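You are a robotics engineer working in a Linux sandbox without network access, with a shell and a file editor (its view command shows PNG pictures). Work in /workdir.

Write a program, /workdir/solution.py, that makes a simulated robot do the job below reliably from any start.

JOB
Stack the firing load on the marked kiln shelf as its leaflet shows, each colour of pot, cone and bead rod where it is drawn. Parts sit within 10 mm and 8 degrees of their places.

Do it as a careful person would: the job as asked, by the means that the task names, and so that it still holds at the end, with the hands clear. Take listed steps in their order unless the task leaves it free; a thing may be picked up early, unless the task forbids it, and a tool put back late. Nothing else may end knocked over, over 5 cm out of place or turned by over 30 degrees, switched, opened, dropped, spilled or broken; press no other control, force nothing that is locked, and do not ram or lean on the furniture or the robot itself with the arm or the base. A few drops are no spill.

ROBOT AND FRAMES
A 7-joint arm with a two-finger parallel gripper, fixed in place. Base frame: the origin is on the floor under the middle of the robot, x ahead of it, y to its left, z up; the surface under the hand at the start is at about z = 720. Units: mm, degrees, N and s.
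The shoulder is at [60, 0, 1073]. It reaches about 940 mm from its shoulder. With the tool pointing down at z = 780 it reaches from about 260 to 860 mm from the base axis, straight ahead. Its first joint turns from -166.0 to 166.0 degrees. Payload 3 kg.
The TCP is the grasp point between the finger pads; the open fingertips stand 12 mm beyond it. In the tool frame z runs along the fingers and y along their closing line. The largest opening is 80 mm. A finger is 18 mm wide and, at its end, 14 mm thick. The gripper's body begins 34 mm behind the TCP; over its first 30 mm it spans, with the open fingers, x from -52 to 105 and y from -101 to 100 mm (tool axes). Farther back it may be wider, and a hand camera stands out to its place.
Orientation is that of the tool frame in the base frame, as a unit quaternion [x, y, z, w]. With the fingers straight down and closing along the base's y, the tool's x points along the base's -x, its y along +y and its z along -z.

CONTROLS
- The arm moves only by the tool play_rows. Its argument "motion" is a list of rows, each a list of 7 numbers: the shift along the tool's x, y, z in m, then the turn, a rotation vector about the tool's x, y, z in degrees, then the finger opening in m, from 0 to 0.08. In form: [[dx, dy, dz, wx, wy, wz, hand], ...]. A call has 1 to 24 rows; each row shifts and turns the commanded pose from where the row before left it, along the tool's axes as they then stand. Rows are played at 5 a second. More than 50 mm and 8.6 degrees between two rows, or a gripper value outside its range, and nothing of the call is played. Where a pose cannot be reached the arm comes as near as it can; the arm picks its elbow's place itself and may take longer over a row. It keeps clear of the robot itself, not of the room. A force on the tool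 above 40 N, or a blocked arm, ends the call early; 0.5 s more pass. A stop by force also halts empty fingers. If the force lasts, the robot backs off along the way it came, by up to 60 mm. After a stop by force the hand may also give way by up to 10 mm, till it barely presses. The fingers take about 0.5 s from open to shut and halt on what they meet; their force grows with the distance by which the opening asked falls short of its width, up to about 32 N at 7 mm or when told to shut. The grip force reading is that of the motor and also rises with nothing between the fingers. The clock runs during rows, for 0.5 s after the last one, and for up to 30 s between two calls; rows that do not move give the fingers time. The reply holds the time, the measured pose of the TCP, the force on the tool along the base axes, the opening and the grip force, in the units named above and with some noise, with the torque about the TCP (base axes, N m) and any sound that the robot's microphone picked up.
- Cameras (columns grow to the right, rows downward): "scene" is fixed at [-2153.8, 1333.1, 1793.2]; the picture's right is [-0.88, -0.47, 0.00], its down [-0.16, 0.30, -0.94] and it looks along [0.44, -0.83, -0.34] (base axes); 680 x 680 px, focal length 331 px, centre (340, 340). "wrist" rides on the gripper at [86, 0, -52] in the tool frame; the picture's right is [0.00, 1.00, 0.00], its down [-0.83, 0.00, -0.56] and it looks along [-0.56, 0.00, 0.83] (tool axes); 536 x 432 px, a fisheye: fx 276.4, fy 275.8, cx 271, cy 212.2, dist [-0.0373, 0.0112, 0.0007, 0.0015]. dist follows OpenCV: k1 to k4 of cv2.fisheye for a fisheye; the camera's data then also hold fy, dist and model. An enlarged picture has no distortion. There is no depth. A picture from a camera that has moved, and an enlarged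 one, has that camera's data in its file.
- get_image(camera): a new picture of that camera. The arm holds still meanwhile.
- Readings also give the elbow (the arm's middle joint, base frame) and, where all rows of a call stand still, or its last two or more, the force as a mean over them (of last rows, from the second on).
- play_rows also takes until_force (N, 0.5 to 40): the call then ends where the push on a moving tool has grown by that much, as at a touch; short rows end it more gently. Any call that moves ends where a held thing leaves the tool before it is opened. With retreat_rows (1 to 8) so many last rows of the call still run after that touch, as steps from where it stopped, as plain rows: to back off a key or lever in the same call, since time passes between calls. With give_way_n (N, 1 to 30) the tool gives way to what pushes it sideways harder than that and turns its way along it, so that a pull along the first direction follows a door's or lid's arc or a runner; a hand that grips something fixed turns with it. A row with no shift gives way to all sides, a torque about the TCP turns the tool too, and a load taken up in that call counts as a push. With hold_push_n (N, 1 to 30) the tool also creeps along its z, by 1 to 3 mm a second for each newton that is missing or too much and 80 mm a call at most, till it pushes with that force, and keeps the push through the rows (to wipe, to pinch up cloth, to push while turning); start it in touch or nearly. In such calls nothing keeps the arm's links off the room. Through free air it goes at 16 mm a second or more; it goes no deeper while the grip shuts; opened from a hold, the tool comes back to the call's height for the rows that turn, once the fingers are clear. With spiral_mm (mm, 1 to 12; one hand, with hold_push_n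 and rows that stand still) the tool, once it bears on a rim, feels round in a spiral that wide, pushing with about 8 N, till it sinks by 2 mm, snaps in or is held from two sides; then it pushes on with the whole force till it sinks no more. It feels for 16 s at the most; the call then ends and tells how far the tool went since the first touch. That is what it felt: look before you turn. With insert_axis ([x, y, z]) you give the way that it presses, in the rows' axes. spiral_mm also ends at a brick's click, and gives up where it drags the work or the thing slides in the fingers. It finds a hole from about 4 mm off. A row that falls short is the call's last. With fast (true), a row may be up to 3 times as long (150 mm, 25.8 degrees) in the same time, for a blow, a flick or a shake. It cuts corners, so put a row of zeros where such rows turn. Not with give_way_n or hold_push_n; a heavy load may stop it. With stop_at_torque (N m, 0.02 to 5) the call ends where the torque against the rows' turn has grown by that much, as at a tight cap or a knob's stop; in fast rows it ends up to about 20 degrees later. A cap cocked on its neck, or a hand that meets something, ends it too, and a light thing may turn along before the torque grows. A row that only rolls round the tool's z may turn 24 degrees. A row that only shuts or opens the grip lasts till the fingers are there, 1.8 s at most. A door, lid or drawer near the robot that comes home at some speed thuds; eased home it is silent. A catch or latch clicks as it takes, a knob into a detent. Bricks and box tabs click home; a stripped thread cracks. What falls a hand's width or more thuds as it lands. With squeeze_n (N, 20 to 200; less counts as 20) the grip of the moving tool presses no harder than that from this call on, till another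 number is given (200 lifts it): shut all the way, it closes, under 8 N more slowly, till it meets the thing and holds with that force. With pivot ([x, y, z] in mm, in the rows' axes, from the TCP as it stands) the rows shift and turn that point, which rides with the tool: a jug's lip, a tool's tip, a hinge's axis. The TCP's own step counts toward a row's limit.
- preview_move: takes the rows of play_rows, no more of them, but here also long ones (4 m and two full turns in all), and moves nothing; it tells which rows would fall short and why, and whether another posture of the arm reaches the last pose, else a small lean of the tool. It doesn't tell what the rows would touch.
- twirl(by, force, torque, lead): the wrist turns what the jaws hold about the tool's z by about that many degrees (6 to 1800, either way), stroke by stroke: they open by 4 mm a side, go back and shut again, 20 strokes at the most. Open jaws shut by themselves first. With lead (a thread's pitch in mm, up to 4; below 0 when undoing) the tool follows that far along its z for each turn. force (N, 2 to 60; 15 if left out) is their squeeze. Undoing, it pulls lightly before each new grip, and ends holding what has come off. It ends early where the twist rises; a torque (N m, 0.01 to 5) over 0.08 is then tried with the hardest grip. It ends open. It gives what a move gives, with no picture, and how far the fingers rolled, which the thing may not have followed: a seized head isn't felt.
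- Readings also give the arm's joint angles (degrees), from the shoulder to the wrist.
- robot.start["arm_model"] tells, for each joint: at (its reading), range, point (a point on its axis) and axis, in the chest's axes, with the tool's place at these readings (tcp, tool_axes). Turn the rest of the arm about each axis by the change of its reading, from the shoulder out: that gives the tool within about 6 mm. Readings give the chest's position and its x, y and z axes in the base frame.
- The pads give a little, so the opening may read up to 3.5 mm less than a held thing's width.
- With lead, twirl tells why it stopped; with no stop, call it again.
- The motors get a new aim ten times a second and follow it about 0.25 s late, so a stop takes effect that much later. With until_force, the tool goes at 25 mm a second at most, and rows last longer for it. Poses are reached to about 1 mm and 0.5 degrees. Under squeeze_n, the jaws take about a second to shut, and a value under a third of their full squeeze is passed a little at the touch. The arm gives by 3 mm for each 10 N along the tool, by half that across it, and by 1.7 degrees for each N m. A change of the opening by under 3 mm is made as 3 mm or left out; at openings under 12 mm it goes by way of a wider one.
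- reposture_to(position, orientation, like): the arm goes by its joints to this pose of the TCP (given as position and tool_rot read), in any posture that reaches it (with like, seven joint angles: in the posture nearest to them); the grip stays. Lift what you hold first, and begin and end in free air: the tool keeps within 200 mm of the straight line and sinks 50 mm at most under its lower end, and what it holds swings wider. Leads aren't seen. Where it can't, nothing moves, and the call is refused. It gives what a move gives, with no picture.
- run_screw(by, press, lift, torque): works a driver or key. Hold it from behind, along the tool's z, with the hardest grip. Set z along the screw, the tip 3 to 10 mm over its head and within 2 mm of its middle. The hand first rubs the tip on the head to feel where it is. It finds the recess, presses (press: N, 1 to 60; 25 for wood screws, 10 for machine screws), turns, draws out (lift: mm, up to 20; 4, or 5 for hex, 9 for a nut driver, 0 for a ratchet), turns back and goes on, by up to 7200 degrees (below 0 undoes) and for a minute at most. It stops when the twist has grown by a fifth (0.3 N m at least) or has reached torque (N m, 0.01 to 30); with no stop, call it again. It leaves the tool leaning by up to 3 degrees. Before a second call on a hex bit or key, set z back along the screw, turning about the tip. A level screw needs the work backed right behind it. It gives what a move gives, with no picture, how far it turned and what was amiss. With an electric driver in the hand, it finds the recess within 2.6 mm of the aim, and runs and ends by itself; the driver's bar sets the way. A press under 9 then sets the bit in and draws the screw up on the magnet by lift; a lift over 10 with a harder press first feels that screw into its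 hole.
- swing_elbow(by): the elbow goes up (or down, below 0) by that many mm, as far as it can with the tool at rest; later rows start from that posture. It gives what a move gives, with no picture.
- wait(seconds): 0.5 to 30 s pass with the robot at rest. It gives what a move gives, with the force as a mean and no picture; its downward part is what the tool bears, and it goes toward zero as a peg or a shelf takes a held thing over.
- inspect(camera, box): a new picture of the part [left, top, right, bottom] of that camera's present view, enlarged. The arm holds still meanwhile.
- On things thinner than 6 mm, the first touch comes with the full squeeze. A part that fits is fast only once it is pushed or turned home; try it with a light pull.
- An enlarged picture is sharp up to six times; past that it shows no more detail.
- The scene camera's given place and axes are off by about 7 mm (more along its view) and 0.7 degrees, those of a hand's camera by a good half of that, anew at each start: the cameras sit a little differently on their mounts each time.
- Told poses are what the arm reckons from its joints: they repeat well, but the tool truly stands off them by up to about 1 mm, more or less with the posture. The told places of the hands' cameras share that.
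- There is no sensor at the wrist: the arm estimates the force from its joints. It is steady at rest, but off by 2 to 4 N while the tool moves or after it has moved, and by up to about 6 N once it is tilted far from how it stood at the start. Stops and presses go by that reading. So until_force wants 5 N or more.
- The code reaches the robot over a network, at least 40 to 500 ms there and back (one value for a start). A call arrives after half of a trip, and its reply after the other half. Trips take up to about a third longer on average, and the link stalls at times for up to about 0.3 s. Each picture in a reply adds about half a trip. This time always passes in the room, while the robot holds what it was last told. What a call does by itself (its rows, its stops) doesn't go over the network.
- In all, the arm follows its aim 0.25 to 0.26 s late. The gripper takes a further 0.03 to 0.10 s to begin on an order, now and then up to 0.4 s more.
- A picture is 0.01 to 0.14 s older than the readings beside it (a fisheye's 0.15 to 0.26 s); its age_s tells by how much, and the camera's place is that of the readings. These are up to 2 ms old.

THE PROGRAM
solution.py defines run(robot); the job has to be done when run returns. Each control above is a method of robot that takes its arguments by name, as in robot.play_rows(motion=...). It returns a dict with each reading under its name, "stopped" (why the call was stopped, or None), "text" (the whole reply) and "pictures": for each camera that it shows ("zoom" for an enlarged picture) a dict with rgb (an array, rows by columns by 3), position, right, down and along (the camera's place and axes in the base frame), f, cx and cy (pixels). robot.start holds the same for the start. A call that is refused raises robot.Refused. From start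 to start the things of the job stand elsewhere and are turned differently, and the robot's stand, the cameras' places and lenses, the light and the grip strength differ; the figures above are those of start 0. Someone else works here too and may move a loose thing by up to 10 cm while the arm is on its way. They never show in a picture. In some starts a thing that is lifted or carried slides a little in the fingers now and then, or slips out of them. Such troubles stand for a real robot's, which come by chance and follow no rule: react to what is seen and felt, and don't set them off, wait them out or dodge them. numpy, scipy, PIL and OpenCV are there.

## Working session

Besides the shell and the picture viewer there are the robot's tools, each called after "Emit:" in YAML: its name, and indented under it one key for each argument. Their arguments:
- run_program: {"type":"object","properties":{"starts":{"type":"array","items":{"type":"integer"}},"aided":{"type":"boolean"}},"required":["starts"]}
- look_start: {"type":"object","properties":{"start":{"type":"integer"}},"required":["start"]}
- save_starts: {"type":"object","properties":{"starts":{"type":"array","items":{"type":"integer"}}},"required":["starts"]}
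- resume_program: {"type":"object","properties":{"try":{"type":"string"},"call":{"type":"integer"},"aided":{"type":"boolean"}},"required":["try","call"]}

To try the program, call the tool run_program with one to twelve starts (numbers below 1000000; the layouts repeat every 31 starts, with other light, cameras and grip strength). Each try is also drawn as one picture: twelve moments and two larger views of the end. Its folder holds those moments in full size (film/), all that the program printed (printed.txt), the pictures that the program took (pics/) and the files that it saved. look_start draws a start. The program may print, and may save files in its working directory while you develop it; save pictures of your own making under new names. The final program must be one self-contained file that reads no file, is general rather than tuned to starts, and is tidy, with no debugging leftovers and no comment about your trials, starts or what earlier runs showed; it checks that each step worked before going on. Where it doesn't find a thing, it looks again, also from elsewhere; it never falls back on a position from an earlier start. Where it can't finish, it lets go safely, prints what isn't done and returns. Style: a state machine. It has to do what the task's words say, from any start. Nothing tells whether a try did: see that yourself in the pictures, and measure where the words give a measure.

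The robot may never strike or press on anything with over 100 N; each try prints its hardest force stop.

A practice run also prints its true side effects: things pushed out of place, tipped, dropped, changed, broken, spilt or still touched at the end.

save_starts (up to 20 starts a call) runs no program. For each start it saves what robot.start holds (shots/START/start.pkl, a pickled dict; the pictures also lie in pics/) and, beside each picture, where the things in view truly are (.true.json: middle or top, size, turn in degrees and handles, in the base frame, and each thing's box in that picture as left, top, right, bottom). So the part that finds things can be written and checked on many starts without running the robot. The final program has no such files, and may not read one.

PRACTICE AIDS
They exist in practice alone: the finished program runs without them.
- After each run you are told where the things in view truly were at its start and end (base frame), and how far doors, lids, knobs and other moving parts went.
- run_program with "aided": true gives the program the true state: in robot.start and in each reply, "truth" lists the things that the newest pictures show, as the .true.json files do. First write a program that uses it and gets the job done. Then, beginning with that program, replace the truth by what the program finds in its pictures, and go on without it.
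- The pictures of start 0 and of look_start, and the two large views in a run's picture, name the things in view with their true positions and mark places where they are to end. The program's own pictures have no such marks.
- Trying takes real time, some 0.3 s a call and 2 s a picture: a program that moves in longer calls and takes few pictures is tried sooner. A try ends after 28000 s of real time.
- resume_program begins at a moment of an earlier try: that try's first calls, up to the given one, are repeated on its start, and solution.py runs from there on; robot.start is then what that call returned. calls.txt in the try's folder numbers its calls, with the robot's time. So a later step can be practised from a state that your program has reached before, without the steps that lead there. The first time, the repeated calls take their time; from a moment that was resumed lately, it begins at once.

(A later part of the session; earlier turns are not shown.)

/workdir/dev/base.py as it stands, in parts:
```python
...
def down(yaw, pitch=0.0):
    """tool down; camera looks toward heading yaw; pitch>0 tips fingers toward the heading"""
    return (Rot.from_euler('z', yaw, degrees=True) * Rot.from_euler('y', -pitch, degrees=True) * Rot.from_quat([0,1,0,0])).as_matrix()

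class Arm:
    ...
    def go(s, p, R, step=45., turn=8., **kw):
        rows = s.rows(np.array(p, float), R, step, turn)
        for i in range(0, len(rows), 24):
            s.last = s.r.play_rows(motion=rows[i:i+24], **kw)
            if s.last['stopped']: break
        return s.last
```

View /workdir/runs/003_start0/film.png

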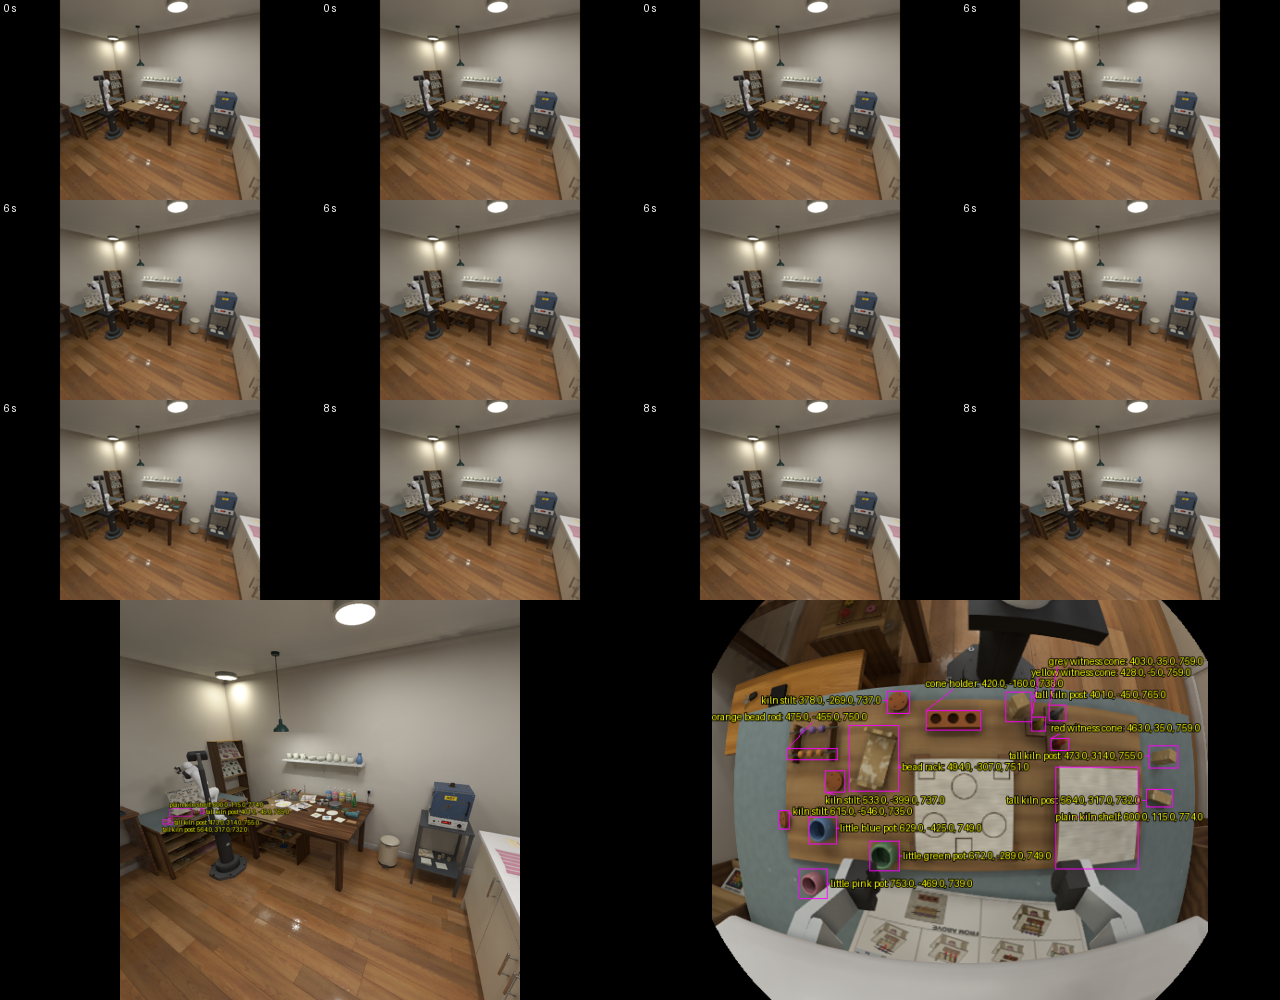

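```bash
cd /workdir; python3 - <<'E'
import cv2,numpy as np
P='runs/003_start0/pics/'
def L(n,rot=True):
    im=cv2.imread(P+n+'.png')
    if rot: im=im[::-1,::-1]
    o=np.zeros((536,536,3),np.uint8); im=im if max(im.shape)<=536 else cv2.resize(im,(536,536)); o[:im.shape[0],:im.shape[1]]=im; return o
cv2.imwrite('dev/v.png',np.vstack([np.hstack([L('002_wrist'),L('003_zoom'),L('005_wrist')]),np.hstack([L('006_zoom'),L('010_zoom'),L('011_zoom',0)])]))
E
```

```text
(no output)
```

View /workdir/dev/v.png

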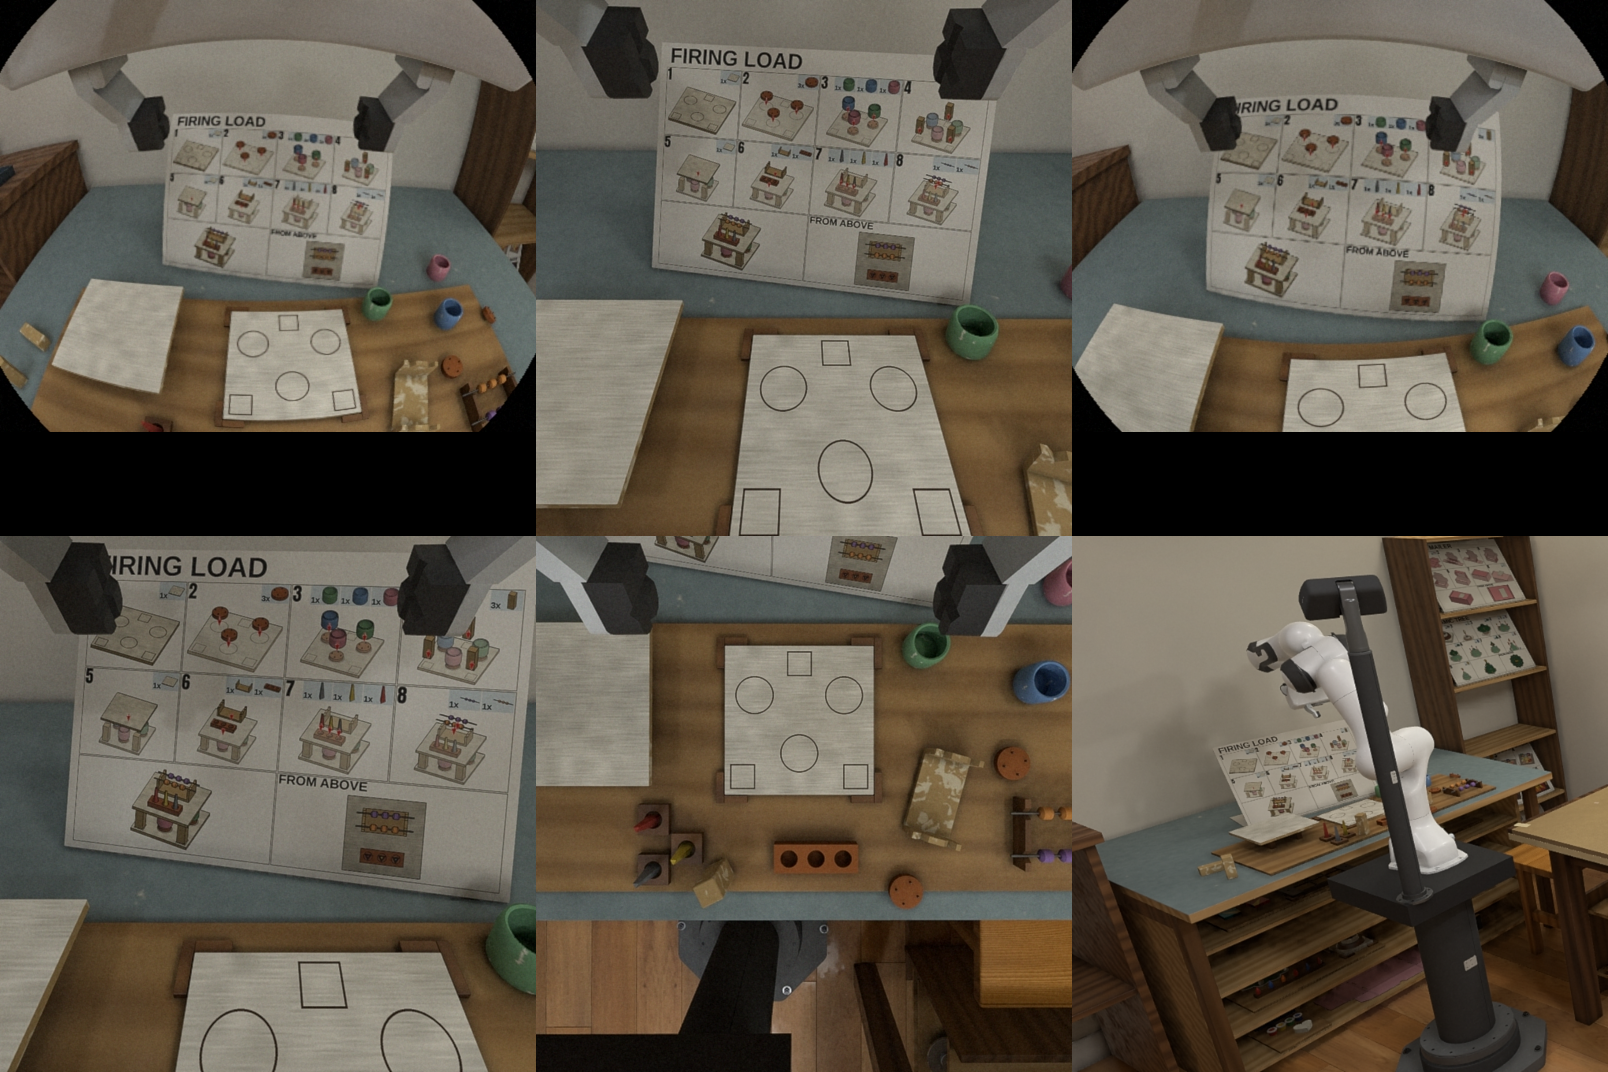

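```bash
cd /workdir; cat >> dev/base.py <<'E'

def project(pic, P):
    P = np.atleast_2d(np.asarray(P, float)) - pic['position']
    x, y, z = P @ pic['right'], P @ pic['down'], P @ pic['along']
    if 'dist' in pic:
        r = np.hypot(x, y) + 1e-9; t = np.arctan2(r, z); k = pic['dist']
        td = t * (1 + k[0]*t**2 + k[1]*t**4 + k[2]*t**6 + k[3]*t**8)
        return np.stack([pic['cx'] + pic['f']*td*x/r, pic['cy'] + pic['fy']*td*y/r], -1)
    return np.stack([pic['cx'] + pic['f']*x/z, pic['cy'] + pic['f']*y/z], -1)

def rays(pic, uv):
    uv = np.atleast_2d(np.asarray(uv, float))
    x = (uv[:,0]-pic['cx'])/pic['f']; y = (uv[:,1]-pic['cy'])/pic.get('fy', pic['f'])
    if 'dist' in pic:
        td = np.hypot(x, y) + 1e-9; t = td.copy(); k = pic['dist']
        for _ in range(8): t = td / (1 + k[0]*t**2 + k[1]*t**4 + k[2]*t**6 + k[3]*t**8)
        d = np.stack([np.sin(t)*x/td, np.sin(t)*y/td, np.cos(t)], -1)
    else:
        d = np.stack([x, y, np.ones_like(x)], -1); d /= np.linalg.norm(d, axis=1, keepdims=True)
    return d @ np.array([pic['right'], pic['down'], pic['along']])

def on_z(pic, uv, z):
    d = rays(pic, uv); return pic['position'] + d * ((z - pic['position'][2]) / d[:,2])[:,None]
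E
cat dev/base.py > solution.py; cat >> solution.py <<'E'

def run(robot):
    a = Arm(robot)
    r = a.go([620,-100,1080], down(0, 25))
    r = robot.get_image(camera='wrist')
    for y in (60,140,220):
        for x in (120,210,300):
            r = robot.inspect(camera='wrist', box=[x,y,x+110,y+110])
    # oblique views of the parts
    for p,yaw in (([470,-350,900],0),([420,-20,900],0),([480,-300,900],-60),([480,60,860],50),([560,-330,860],0)):
        r = a.go([a.p[0],a.p[1],1000], a.R)
        r = a.go([p[0],p[1],1000], down(yaw,0))
        r = a.go(p, down(yaw,0))
        r = robot.get_image(camera='wrist')
        r = robot.inspect(camera='wrist', box=[170,60,370,260])
E
```

```text
(no output)
```

Emit:
run_program:
  starts: [0]

```text
start 0: the program ran to its end; ended at 36 s after 36 calls; force stops 0; side effects: none; picture: runs/004_start0/film.png
truly, at the start (base frame, mm): kiln stilt middle [378.0, -269.0, 737.0], turned -107.0 degrees; little pink pot middle [753.0, -469.0, 739.0], turned 3.0 degrees; kiln stilt middle [533.0, -399.0, 737.0], turned 14.0 degrees; little blue pot middle [629.0, -425.0, 749.0], turned 49.0 degrees; kiln stilt middle [615.0, -546.0, 735.0], turned -78.0 degrees; little green pot middle [672.0, -289.0, 749.0], turned -16.0 degrees; tall kiln post middle [473.0, 314.0, 755.0], turned -19.0 degrees; tall kiln post middle [564.0, 317.0, 732.0], turned -13.0 degrees; tall kiln post middle [401.0, -45.0, 765.0], turned 116.0 degrees; plain kiln shelf middle [600.0, 115.0, 774.0], turned -90.0 degrees; cone holder middle [420.0, -160.0, 738.0], turned -90.0 degrees; red witness cone middle [463.0, 35.0, 759.0], turned -90.0 degrees; yellow witness cone middle [428.0, -5.0, 759.0], turned -90.0 degrees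; grey witness cone middle [403.0, 35.0, 759.0], turned -90.0 degrees; bead rack middle [494.0, -307.0, 751.0], turned -16.0 degrees; orange bead rod middle [475.0, -455.0, 750.0], turned -90.0 degrees
truly, at the end (base frame, mm): kiln stilt middle [378.0, -269.0, 737.0], turned -107.0 degrees; little pink pot middle [753.0, -469.0, 739.0], turned 3.0 degrees; kiln stilt middle [533.0, -399.0, 737.0], turned 14.0 degrees; little blue pot middle [629.0, -425.0, 749.0], turned 49.0 degrees; kiln stilt middle [615.0, -546.0, 735.0], turned -78.0 degrees; little green pot middle [672.0, -289.0, 749.0], turned -16.0 degrees; tall kiln post middle [473.0, 314.0, 755.0], turned -19.0 degrees; tall kiln post middle [564.0, 317.0, 732.0], turned -13.0 degrees; tall kiln post middle [401.0, -45.0, 765.0], turned 116.0 degrees; plain kiln shelf middle [600.0, 115.0, 774.0], turned -90.0 degrees; cone holder middle [420.0, -160.0, 738.0], turned -90.0 degrees; bead rack middle [494.0, -307.0, 751.0], turned -16.0 degrees; orange bead rod middle [475.0, -455.0, 750.0], turned -90.0 degrees; purple bead rod middle [425.0, -455.0, 750.0], turned -90.0 degrees; marked kiln shelf middle [585.0, -140.0, 734.0], turned -90.0 degrees; kiln board middle [540.0, -140.0, 745.0], turned -90.0 degrees
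```

```bash
cd /workdir; ls runs/004_start0/pics | grep png | tr '\n' ' '; cat > dev/tile.py <<'E'
import sys,cv2,numpy as np
# tile.py out cols rot files...
out,cols,rot=sys.argv[1],int(sys.argv[2]),int(sys.argv[3])
ims=[]
for f in sys.argv[4:]:
    im=cv2.imread(f)
    if rot: im=im[::-1,::-1]
    if max(im.shape)>536: im=cv2.resize(im,None,fx=536/max(im.shape),fy=536/max(im.shape),interpolation=cv2.INTER_AREA)
    o=np.zeros((536,536,3),np.uint8); o[:im.shape[0],:im.shape[1]]=im
    cv2.putText(o,f.split('/')[-1][:-4],(3,530),0,0.5,(0,255,255),1); ims.append(o)
while len(ims)%cols: ims.append(ims[0]*0)
cv2.imwrite(out,np.vstack([np.hstack(ims[i:i+cols]) for i in range(0,len(ims),cols)]))
E
P=runs/004_start0/pics; python3 dev/tile.py dev/v.png 3 1 $(for i in 011 010 009 008 007 006 005 004 003; do echo $P/${i}_zoom.png; done)
```

```text
000_scene.png 000_wrist.png 002_wrist.png 003_zoom.png 004_zoom.png 005_zoom.png 006_zoom.png 007_zoom.png 008_zoom.png 009_zoom.png 010_zoom.png 011_zoom.png 016_wrist.png 018_zoom.png 023_wrist.png 024_zoom.png 029_wrist.png 030_zoom.png 035_wrist.png 036_zoom.png 041_wrist.png 042_zoom.png 
```

View /workdir/dev/v.png

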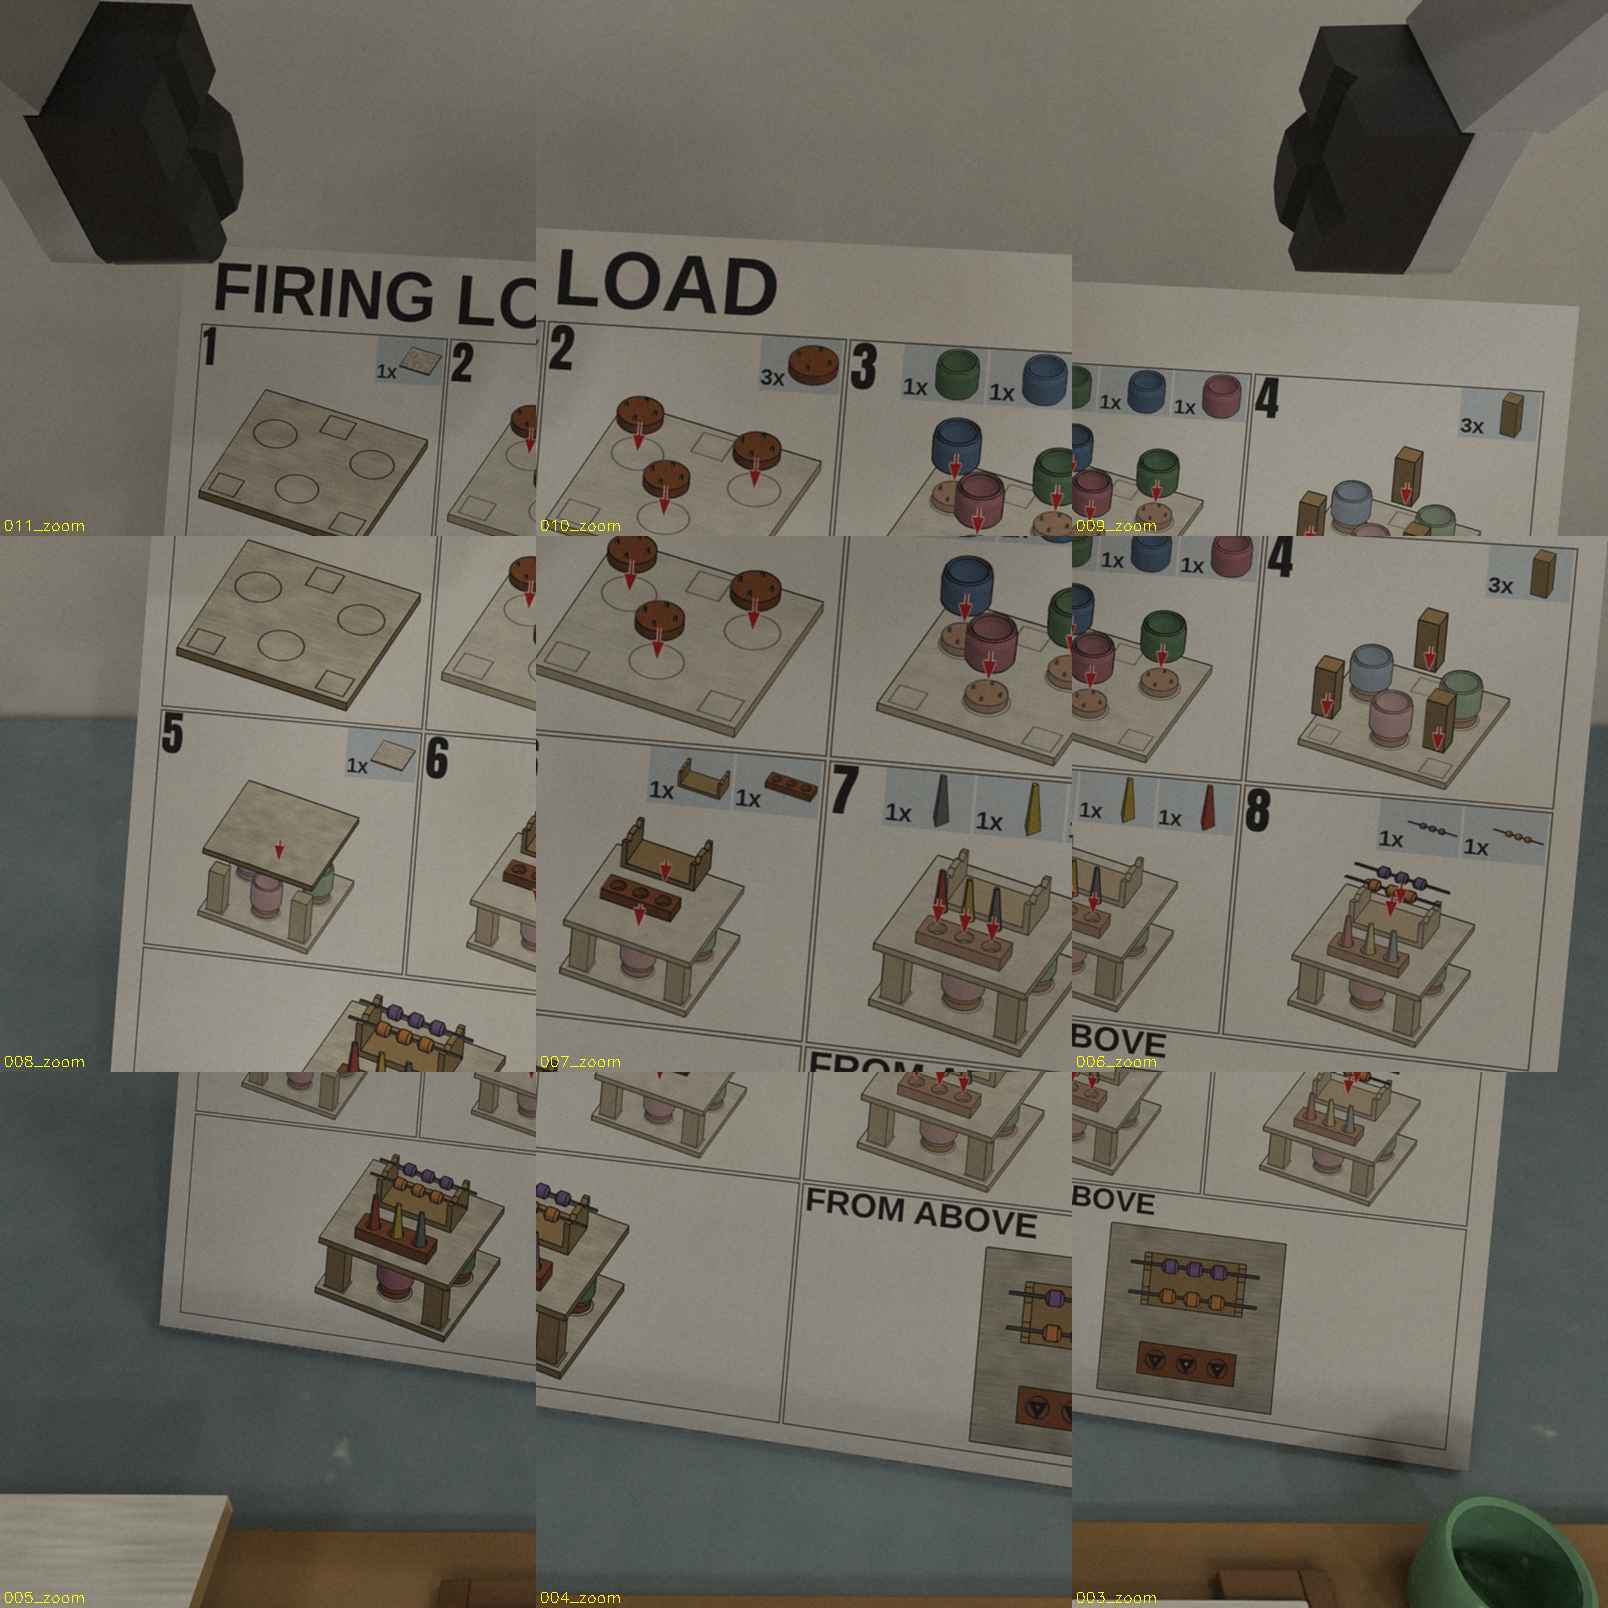

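```bash
cd /workdir; P=runs/004_start0/pics; python3 dev/tile.py dev/v.png 3 1 $P/016_wrist.png $P/018_zoom.png $P/023_wrist.png $P/024_zoom.png $P/029_wrist.png $P/030_zoom.png $P/035_wrist.png $P/036_zoom.png $P/042_zoom.png
```

```text
(no output)
```

View /workdir/dev/v.png

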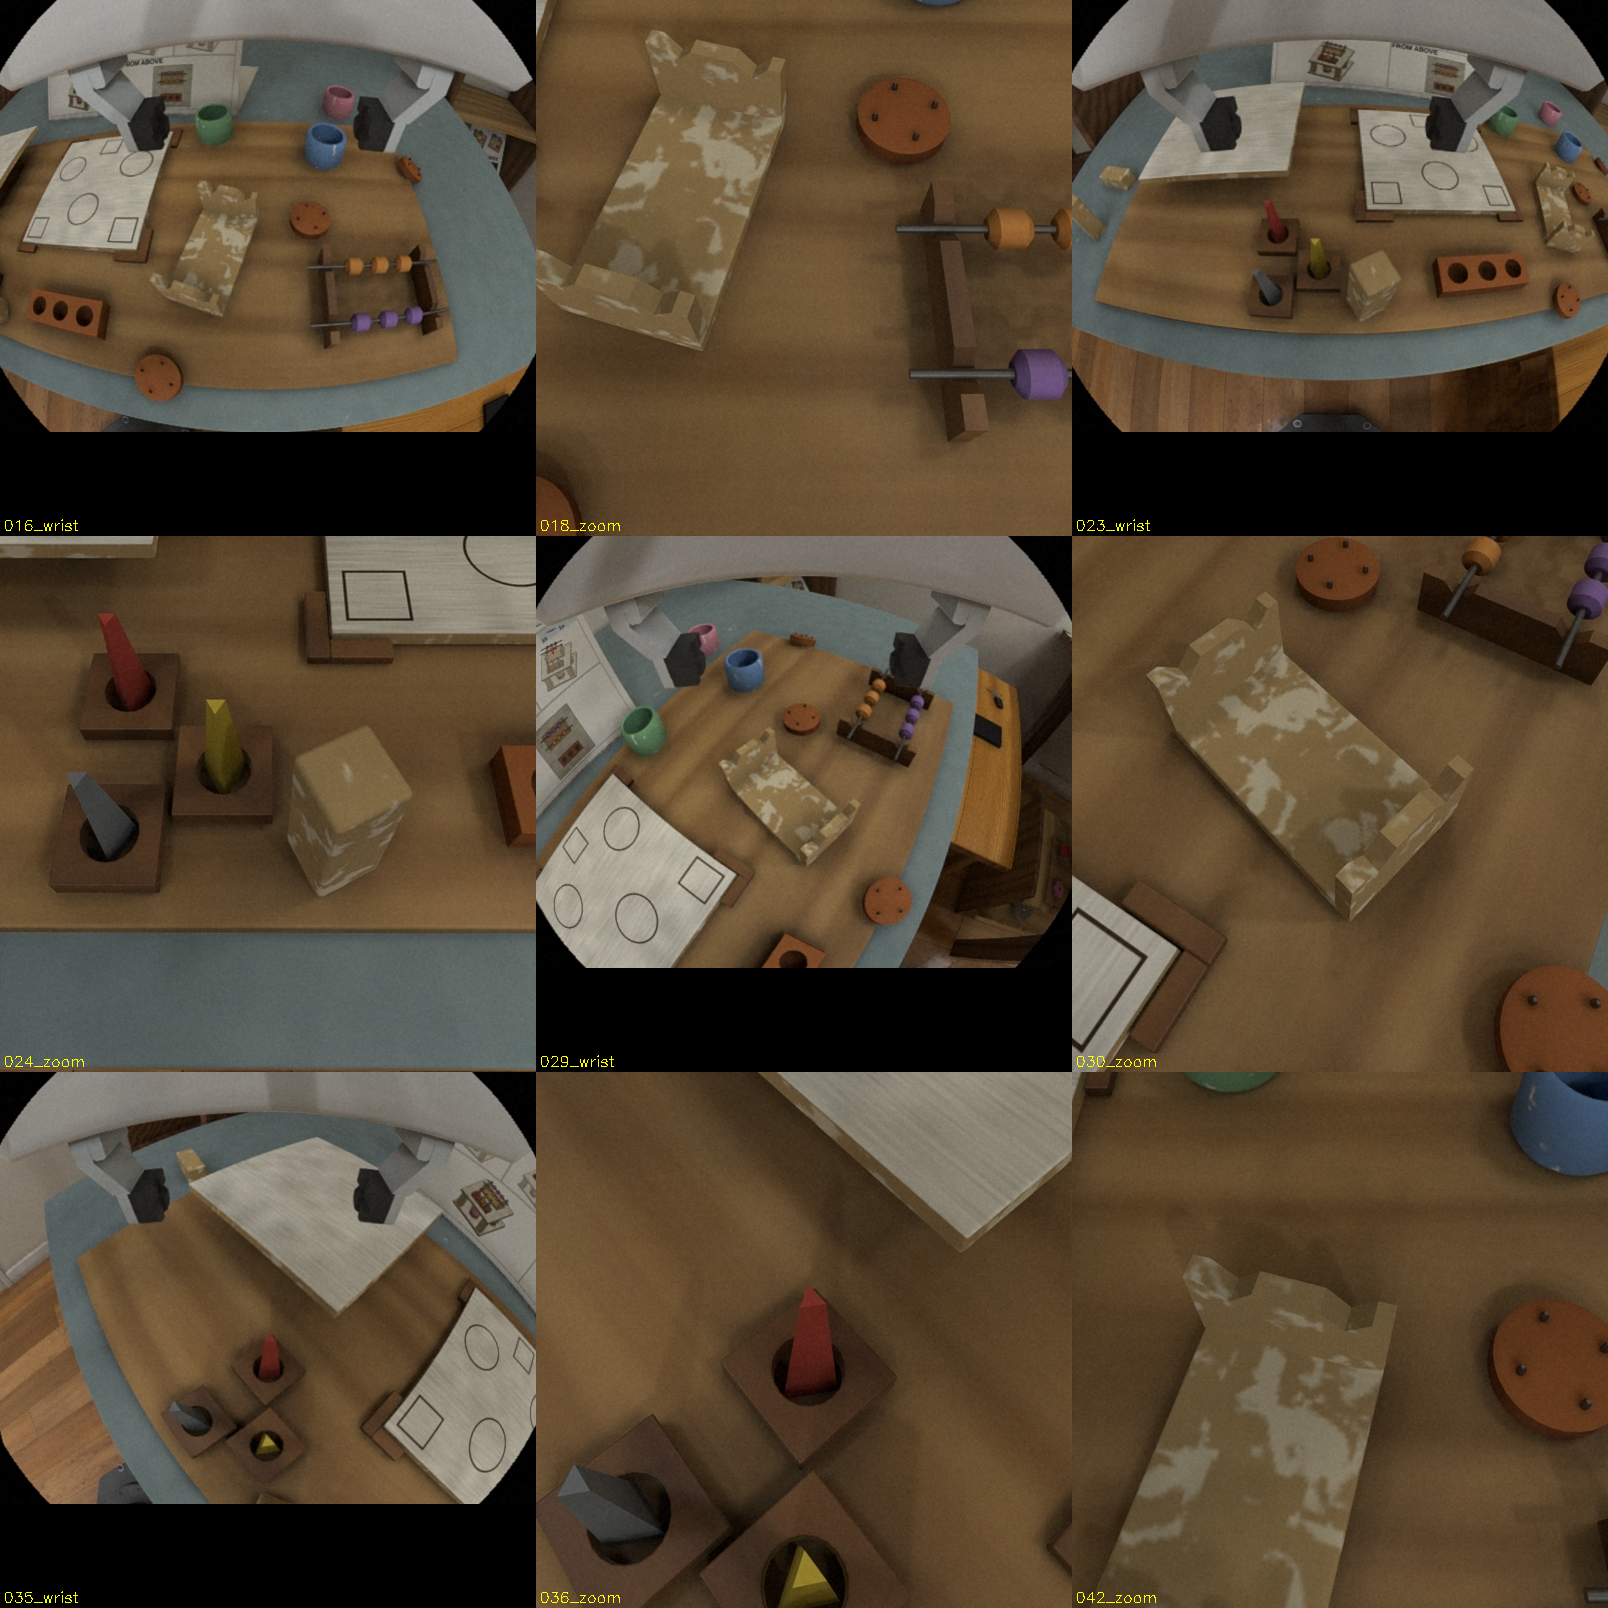

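```bash
cd /workdir
cat dev/base.py > solution.py; cat >> solution.py <<'E'

def zoom_at(robot, a, cam, pic, P, half):
    u,v = project(pic, P)[0]
    return robot.inspect(camera=cam, box=[int(u-half),int(v-half),int(u+half),int(v+half)])

def run(robot):
    a = Arm(robot); log=[]
    sc = robot.start['pictures']['scene']
    a.go([450,0,1150], down(0)); a.go([400,350,1150], down(30)); 
    P = np.array([200,550,1150.])
    d = P+[0,0,60]-sc['position']; d/=np.linalg.norm(d)
    z = np.array([0,0,-1.]); z-=d*(z@d); z/=np.linalg.norm(z)
    for x,op in ((-d,80),(np.cross(z,-d),80),(d,9)):
        R=np.stack([x,np.cross(z,x),z],1); a.open=op
        a.go(P,R); a.go(P,R); print(a.last['text'])
        r=zoom_at(robot,a,'scene',sc,P+[0,0,70],32); log.append((a.p,a.R,r['pictures']['zoom']))
    pickle.dump(log,open('hand.pkl','wb'))
    a.open=80
    a.go([350,400,1100], down(45))
    # pedestal from low
    a.go([400,250,1000], down(-20,30))
    a.go([420,230,860], down(-30,40)); a.go(a.p,a.R); print(a.last['text'])
    w=robot.get_image(camera='wrist')['pictures']['wrist']
    zoom_at(robot,a,'wrist',w,[600,115,750],70)
    a.go([400,200,1000], down(0,30))
    a.go([440,130,860], down(0,40)); a.go(a.p,a.R); print(a.last['text'])
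    w=robot.get_image(camera='wrist')['pictures']['wrist']
    zoom_at(robot,a,'wrist',w,[600,115,750],70)
    for op in (80,40,9,0):
        a.open=op; a.go([440,130,1000], down(0,10)); a.go(a.p,a.R)
        robot.inspect(camera='wrist', box=[70,200,470,430])
E
```

```text
(no output)
```

Emit:
run_program:
  starts: [0]
  aided: true

```text
start 0: the program ran to its end; ended at 44 s after 34 calls; force stops 0; side effects: none; picture: runs/005_start0/film.png
truly, at the start (base frame, mm): kiln stilt middle [378.0, -269.0, 737.0], turned -107.0 degrees; little pink pot middle [753.0, -469.0, 739.0], turned 3.0 degrees; kiln stilt middle [533.0, -399.0, 737.0], turned 14.0 degrees; little blue pot middle [629.0, -425.0, 749.0], turned 49.0 degrees; kiln stilt middle [615.0, -546.0, 735.0], turned -78.0 degrees; little green pot middle [672.0, -289.0, 749.0], turned -16.0 degrees; tall kiln post middle [473.0, 314.0, 755.0], turned -19.0 degrees; tall kiln post middle [564.0, 317.0, 732.0], turned -13.0 degrees; tall kiln post middle [401.0, -45.0, 765.0], turned 116.0 degrees; plain kiln shelf middle [600.0, 115.0, 774.0], turned -90.0 degrees; cone holder middle [420.0, -160.0, 738.0], turned -90.0 degrees; red witness cone middle [463.0, 35.0, 759.0], turned -90.0 degrees; yellow witness cone middle [428.0, -5.0, 759.0], turned -90.0 degrees; grey witness cone middle [403.0, 35.0, 759.0], turned -90.0 degrees; bead rack middle [494.0, -307.0, 751.0], turned -16.0 degrees; orange bead rod middle [475.0, -455.0, 750.0], turned -90.0 degrees
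truly, at the end (base frame, mm): kiln stilt middle [378.0, -269.0, 737.0], turned -107.0 degrees; little pink pot middle [753.0, -469.0, 739.0], turned 3.0 degrees; kiln stilt middle [533.0, -399.0, 737.0], turned 14.0 degrees; little blue pot middle [629.0, -425.0, 749.0], turned 49.0 degrees; kiln stilt middle [615.0, -546.0, 735.0], turned -78.0 degrees; little green pot middle [672.0, -289.0, 749.0], turned -16.0 degrees; tall kiln post middle [473.0, 314.0, 755.0], turned -19.0 degrees; tall kiln post middle [564.0, 317.0, 732.0], turned -13.0 degrees; tall kiln post middle [401.0, -45.0, 765.0], turned 116.0 degrees; plain kiln shelf middle [600.0, 115.0, 774.0], turned -90.0 degrees; cone holder middle [420.0, -160.0, 738.0], turned -90.0 degrees; red witness cone middle [463.0, 35.0, 759.0], turned -90.0 degrees; yellow witness cone middle [428.0, -5.0, 759.0], turned -90.0 degrees; grey witness cone middle [403.0, 35.0, 759.0], turned -90.0 degrees; bead rack middle [494.0, -307.0, 751.0], turned -16.0 degrees; orange bead rod middle [475.0, -455.0, 750.0], turned -90.0 degrees
clock: 8.9
position: [199.8, 550.5, 1149.5]
tool_rot: [0.155, 0.981, 0.021, -0.113]
ft_force: [0.3, 2.7, 0.8]
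torque: [-0.19, 0.07, 0.06]
opening: 80.1
grip_force: 0.0
joint angles: [47.6, 0.8, 24.1, 106.6, 13.5, 72.8, 85.7]
elbow: [89.0, 82.1, 1388.1]
joints allow a turn about the tool's z of: [30.0, -290.0]
chest position: [-0.1, -0.1, 1073.0]
chest axes: [[1.0, 0.0, 0.0], [0.0, 1.0, 0.0], [0.0, 0.0, 1.0]]
clock: 14.1
position: [200.2, 550.1, 1149.5]
tool_rot: [0.578, 0.808, -0.034, -0.11]
ft_force: [0.6, -0.2, 1.7]
torque: [0.01, 0.26, -0.05]
opening: 80.1
grip_force: 0.1
joint angles: [-28.9, -31.5, 84.0, 103.7, 43.8, 86.7, 118.7]
elbow: [-38.0, 147.8, 1347.1]
out of reach, approached as far as the arm can: row 1 (row 1: the arm would meet the robot's body; short by 0.0 mm and 7.0 degrees)
joints allow a turn about the tool's z of: [0.0, -340.0]
chest position: [-0.1, -0.1, 1073.0]
chest axes: [[1.0, 0.0, 0.0], [0.0, 1.0, 0.0], [0.0, 0.0, 1.0]]
clock: 16.7
position: [200.2, 550.1, 1149.4]
tool_rot: [0.578, 0.808, -0.034, -0.11]
ft_force: [0.6, -0.3, 1.9]
torque: [0.02, 0.26, -0.06]
opening: 9.4
grip_force: 0.0
joint angles: [-28.9, -31.5, 84.0, 103.7, 43.8, 86.7, 118.7]
elbow: [-38.0, 147.8, 1347.1]
out of reach, approached as far as the arm can: row 1 (row 1: the arm would meet the robot's body; short by 0.0 mm and 8.0 degrees)
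joints allow a turn about the tool's z of: [0.0, -340.0]
chest position: [-0.1, -0.1, 1073.0]
chest axes: [[1.0, 0.0, 0.0], [0.0, 1.0, 0.0], [0.0, 0.0, 1.0]]
clock: 26.2
position: [419.4, 228.4, 860.7]
tool_rot: [0.243, 0.908, -0.09, 0.329]
ft_force: [2.3, 0.4, 2.7]
mean force: [2.23, 0.48, 2.53]
torque: [0.28, 0.32, 0.1]
opening: 80.1
grip_force: 0.1
joint angles: [-52.0, -39.7, 102.6, 158.1, -8.8, 8.2, 94.0]
elbow: [-9.1, 220.2, 1305.1]
joints allow a turn about the tool's z of: [70.0, -340.0]
chest position: [-0.1, -0.1, 1073.0]
chest axes: [[1.0, 0.0, 0.0], [0.0, 1.0, 0.0], [0.0, 0.0, 1.0]]
clock: 32.9
position: [439.9, 129.3, 861.1]
tool_rot: [0.003, 0.939, -0.002, 0.343]
ft_force: [-0.1, 1.4, 1.1]
mean force: [-0.11, 1.32, 1.08]
torque: [-0.08, 0.33, -0.15]
opening: 80.1
grip_force: 0.1
joint angles: [100.7, -37.1, -93.2, 161.3, -131.0, 44.0, 118.7]
elbow: [176.9, -176.0, 1321.9]
joints allow a turn about the tool's z of: [40.0, -360.0]
chest position: [-0.1, -0.1, 1073.0]
chest axes: [[1.0, 0.0, 0.0], [0.0, 1.0, 0.0], [0.0, 0.0, 1.0]]
```

```bash
cd /workdir; P=runs/005_start0/pics; ls $P | grep png | tr '\n' ' '; python3 - <<'E'
import sys; sys.path.insert(0,'dev')
from base import *
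log=pickle.load(open('runs/005_start0/hand.pkl','rb'))
ims=[]
for p,R,z in log[:2]:
    im=cv2.resize(z['rgb'][:,:,::-1].copy(),None,fx=1.2,fy=1.2)
    ims.append(im)
cv2.imwrite('dev/v2.png',np.hstack(ims))
E
python3 dev/tile.py dev/v.png 3 1 $(ls $P/*zoom.png | tail -6)
```

```text
000_scene.png 000_wrist.png 006_zoom.png 010_zoom.png 013_zoom.png 020_wrist.png 021_zoom.png 026_wrist.png 027_zoom.png 030_zoom.png 034_zoom.png 037_zoom.png 041_zoom.png 
```

View /workdir/dev/v2.png

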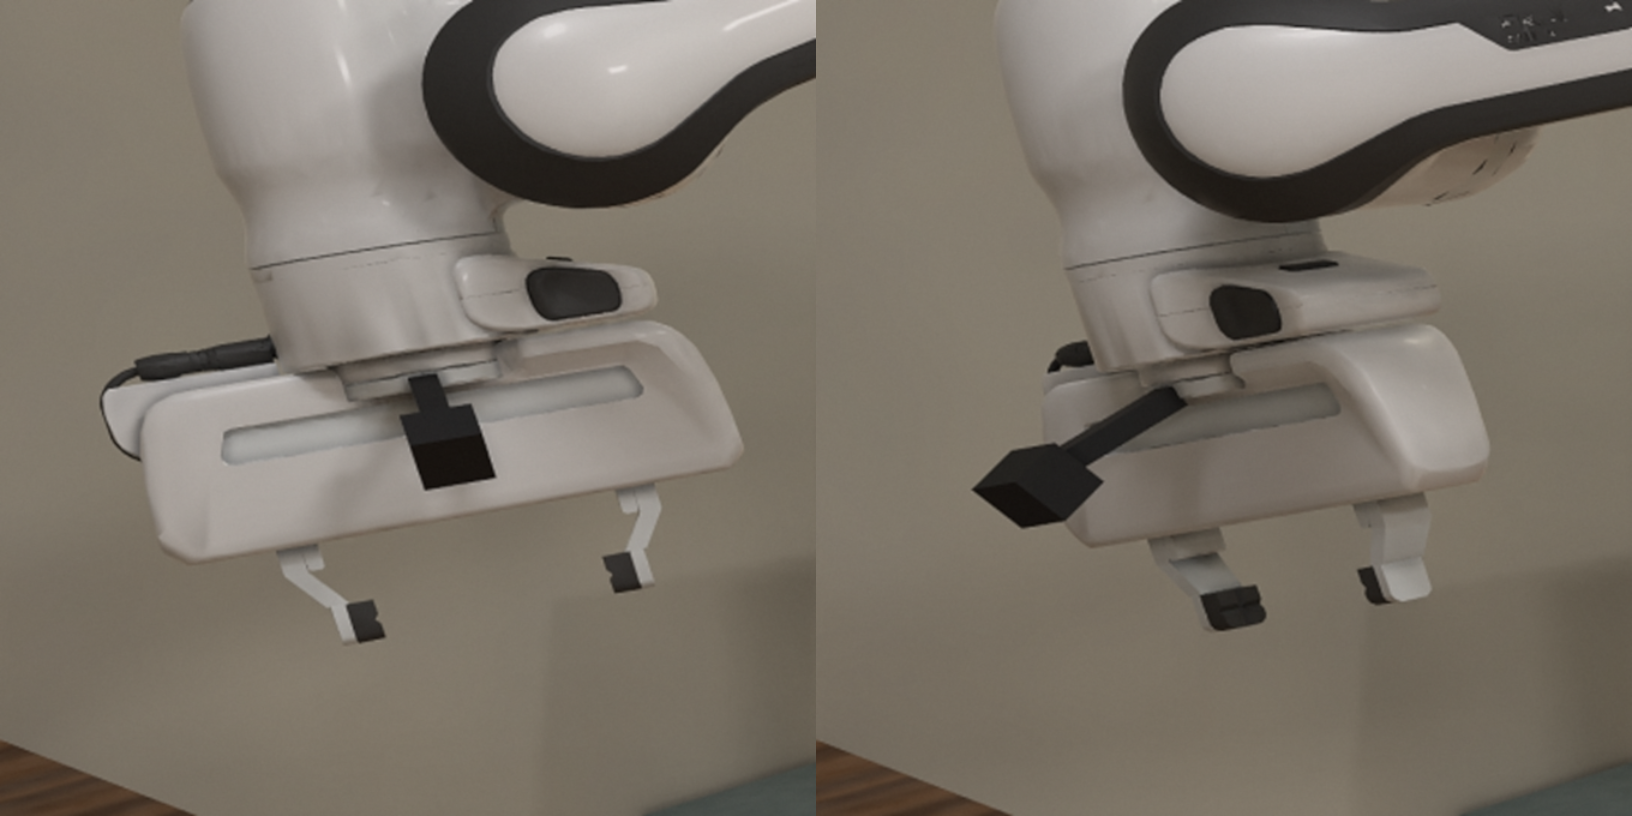

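View /workdir/dev/v.png

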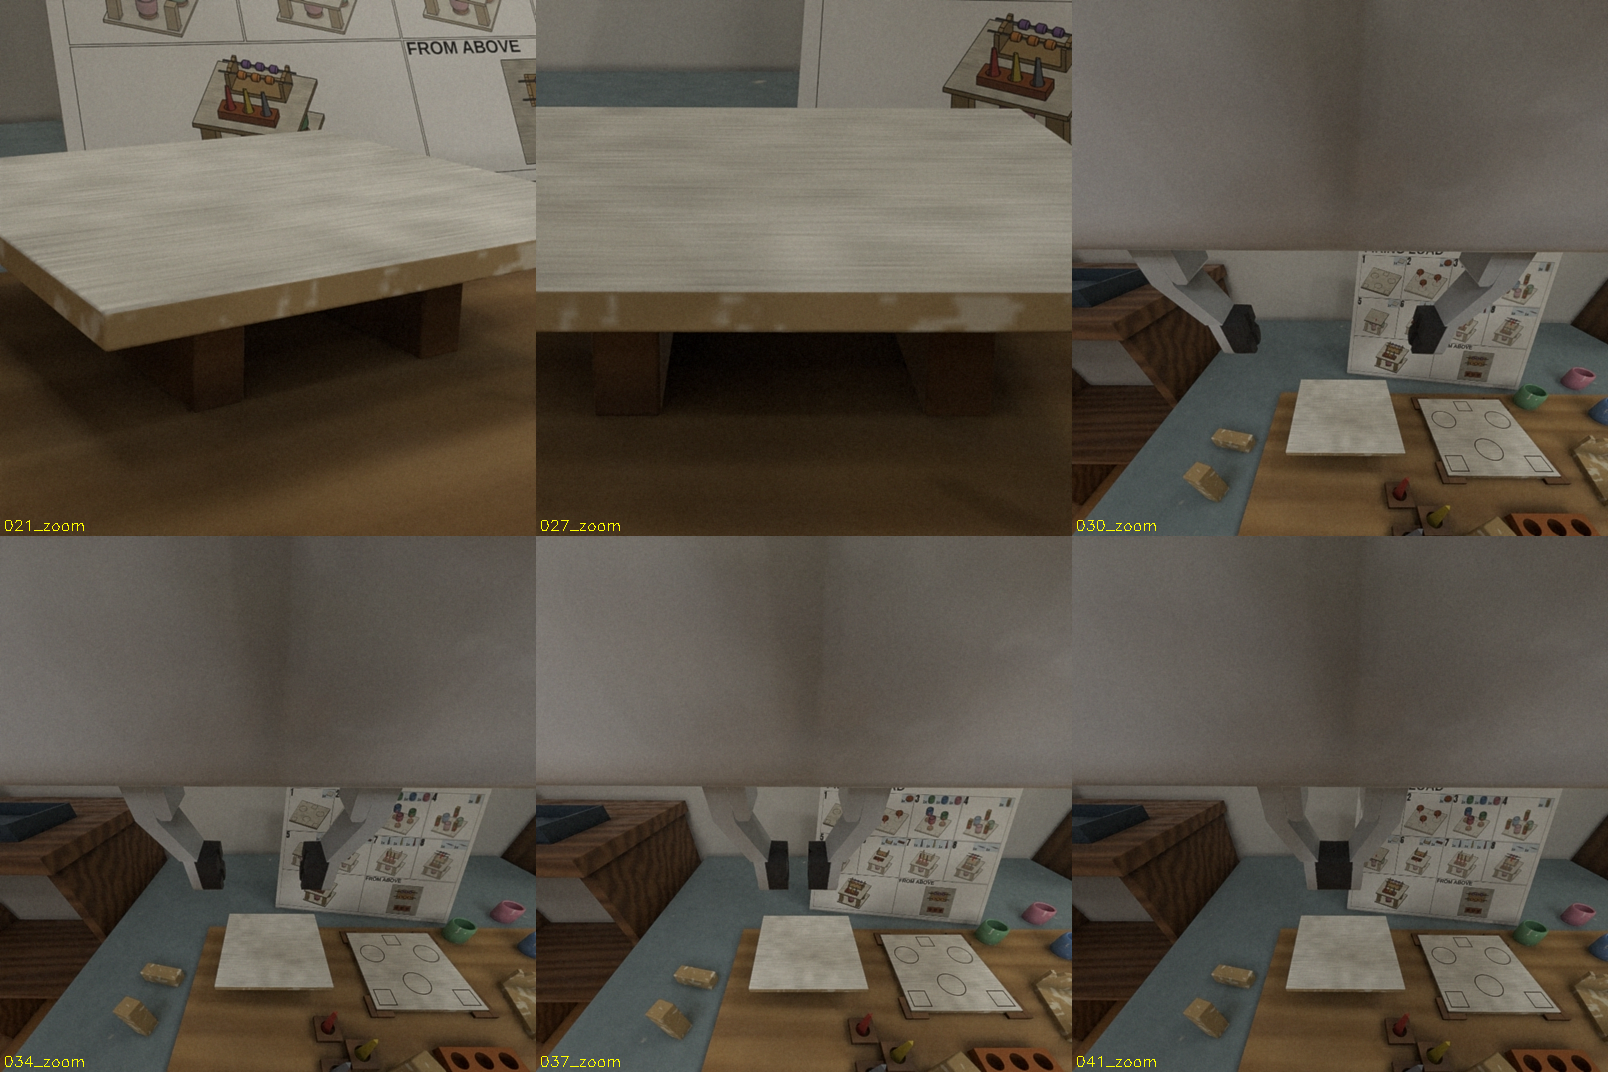

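```bash
cd /workdir; cat > dev/io_.py <<'E'
import json,cv2,numpy as np
def load(path):
    d=json.load(open(path+'.json'))
    d={k:(np.array(v,float) if isinstance(v,list) else v) for k,v in d.items()}
    d['rgb']=cv2.imread(path+'.png')[:,:,::-1].copy(); return d
E
python3 - <<'E'
import sys; sys.path.insert(0,'dev')
from base import *; from io_ import *
np.set_printoptions(precision=1,suppress=True)
z=load('runs/005_start0/pics/027_zoom')
f=lambda x,y:[535-(x-536),535-y]
print(on_z(z,[f(595,415),f(660,415),f(930,416),f(993,416)],730))
z=load('runs/005_start0/pics/021_zoom')
f=lambda x,y:[535-x,535-y]
print(on_z(z,[f(193,411),f(243,400),f(422,358),f(458,350)],730))
# rectify the hand
log=pickle.load(open('runs/005_start0/hand.pkl','rb'))
p,R,z=log[0]
ys,zs=np.meshgrid(np.arange(-130,130,0.25),np.arange(-150,40,0.25))
P=p+ys.reshape(-1,1)*R[:,1]+zs.reshape(-1,1)*R[:,2]
uv=project(z,P).astype(np.float32).reshape(*ys.shape,2)
im=cv2.remap(z['rgb'][:,:,::-1],uv[...,0],uv[...,1],cv2.INTER_CUBIC).copy()
for y in range(-130,130,10): cv2.line(im,((y+130)*4,0),((y+130)*4,760),(0,255,255) if y%50==0 else (90,90,0),1)
for y in range(-150,40,10): cv2.line(im,(0,(y+150)*4),(1040,(y+150)*4),(0,255,255) if y%50==0 else (90,90,0),1)
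cv2.imwrite('dev/v.png',im)
d=pickle.load(open('shots/1/start.pkl','rb')); print(d['arm_model'])
E
```

```text
[[548.1 164.3 730. ]
 [548.  149.1 730. ]
 [547.3  86.2 730. ]
 [547.2  71.5 730. ]]
[[548.9 166.8 730. ]
 [548.3 151.8 730. ]
 [547.8  89.8 730. ]
 [547.3  75.9 730. ]]
{'at': [69.22, 4.22, 0.69, 130.06, -0.09, 45.72, 69.95], 'range': [[-164.0, 164.0], [-99.0, 99.0], [-164.0, 164.0], [6.0, 174.0], [-164.0, 164.0], [-33.0, 179.0], [-209.0, 119.0]], 'point': [[60.0, 0.0, 0.0], [60.0, 0.0, 0.0], [68.2, 21.7, 315.1], [96.5, 99.0, 309.1], [210.6, 411.4, 100.1], [210.6, 411.4, 100.1], [240.7, 494.0, -6.9]], 'axis': [[0.0, 0.0, 1.0], [-0.935, 0.3547, 0.0], [0.0261, 0.0688, 0.9973], [-0.9391, 0.3435, 0.0009], [0.2454, 0.6726, -0.6982], [-0.9395, 0.3425, -0.0002], [0.0002, 0.0, -1.0]], 'slides': [False, False, False, False, False, False, False], 'tcp': [240.8, 494.0, -106.9], 'tool_axes': [[-1.0, -0.0004, -0.0002], [-0.0004, 1.0, 0.0], [0.0002, 0.0, -1.0]]}
```

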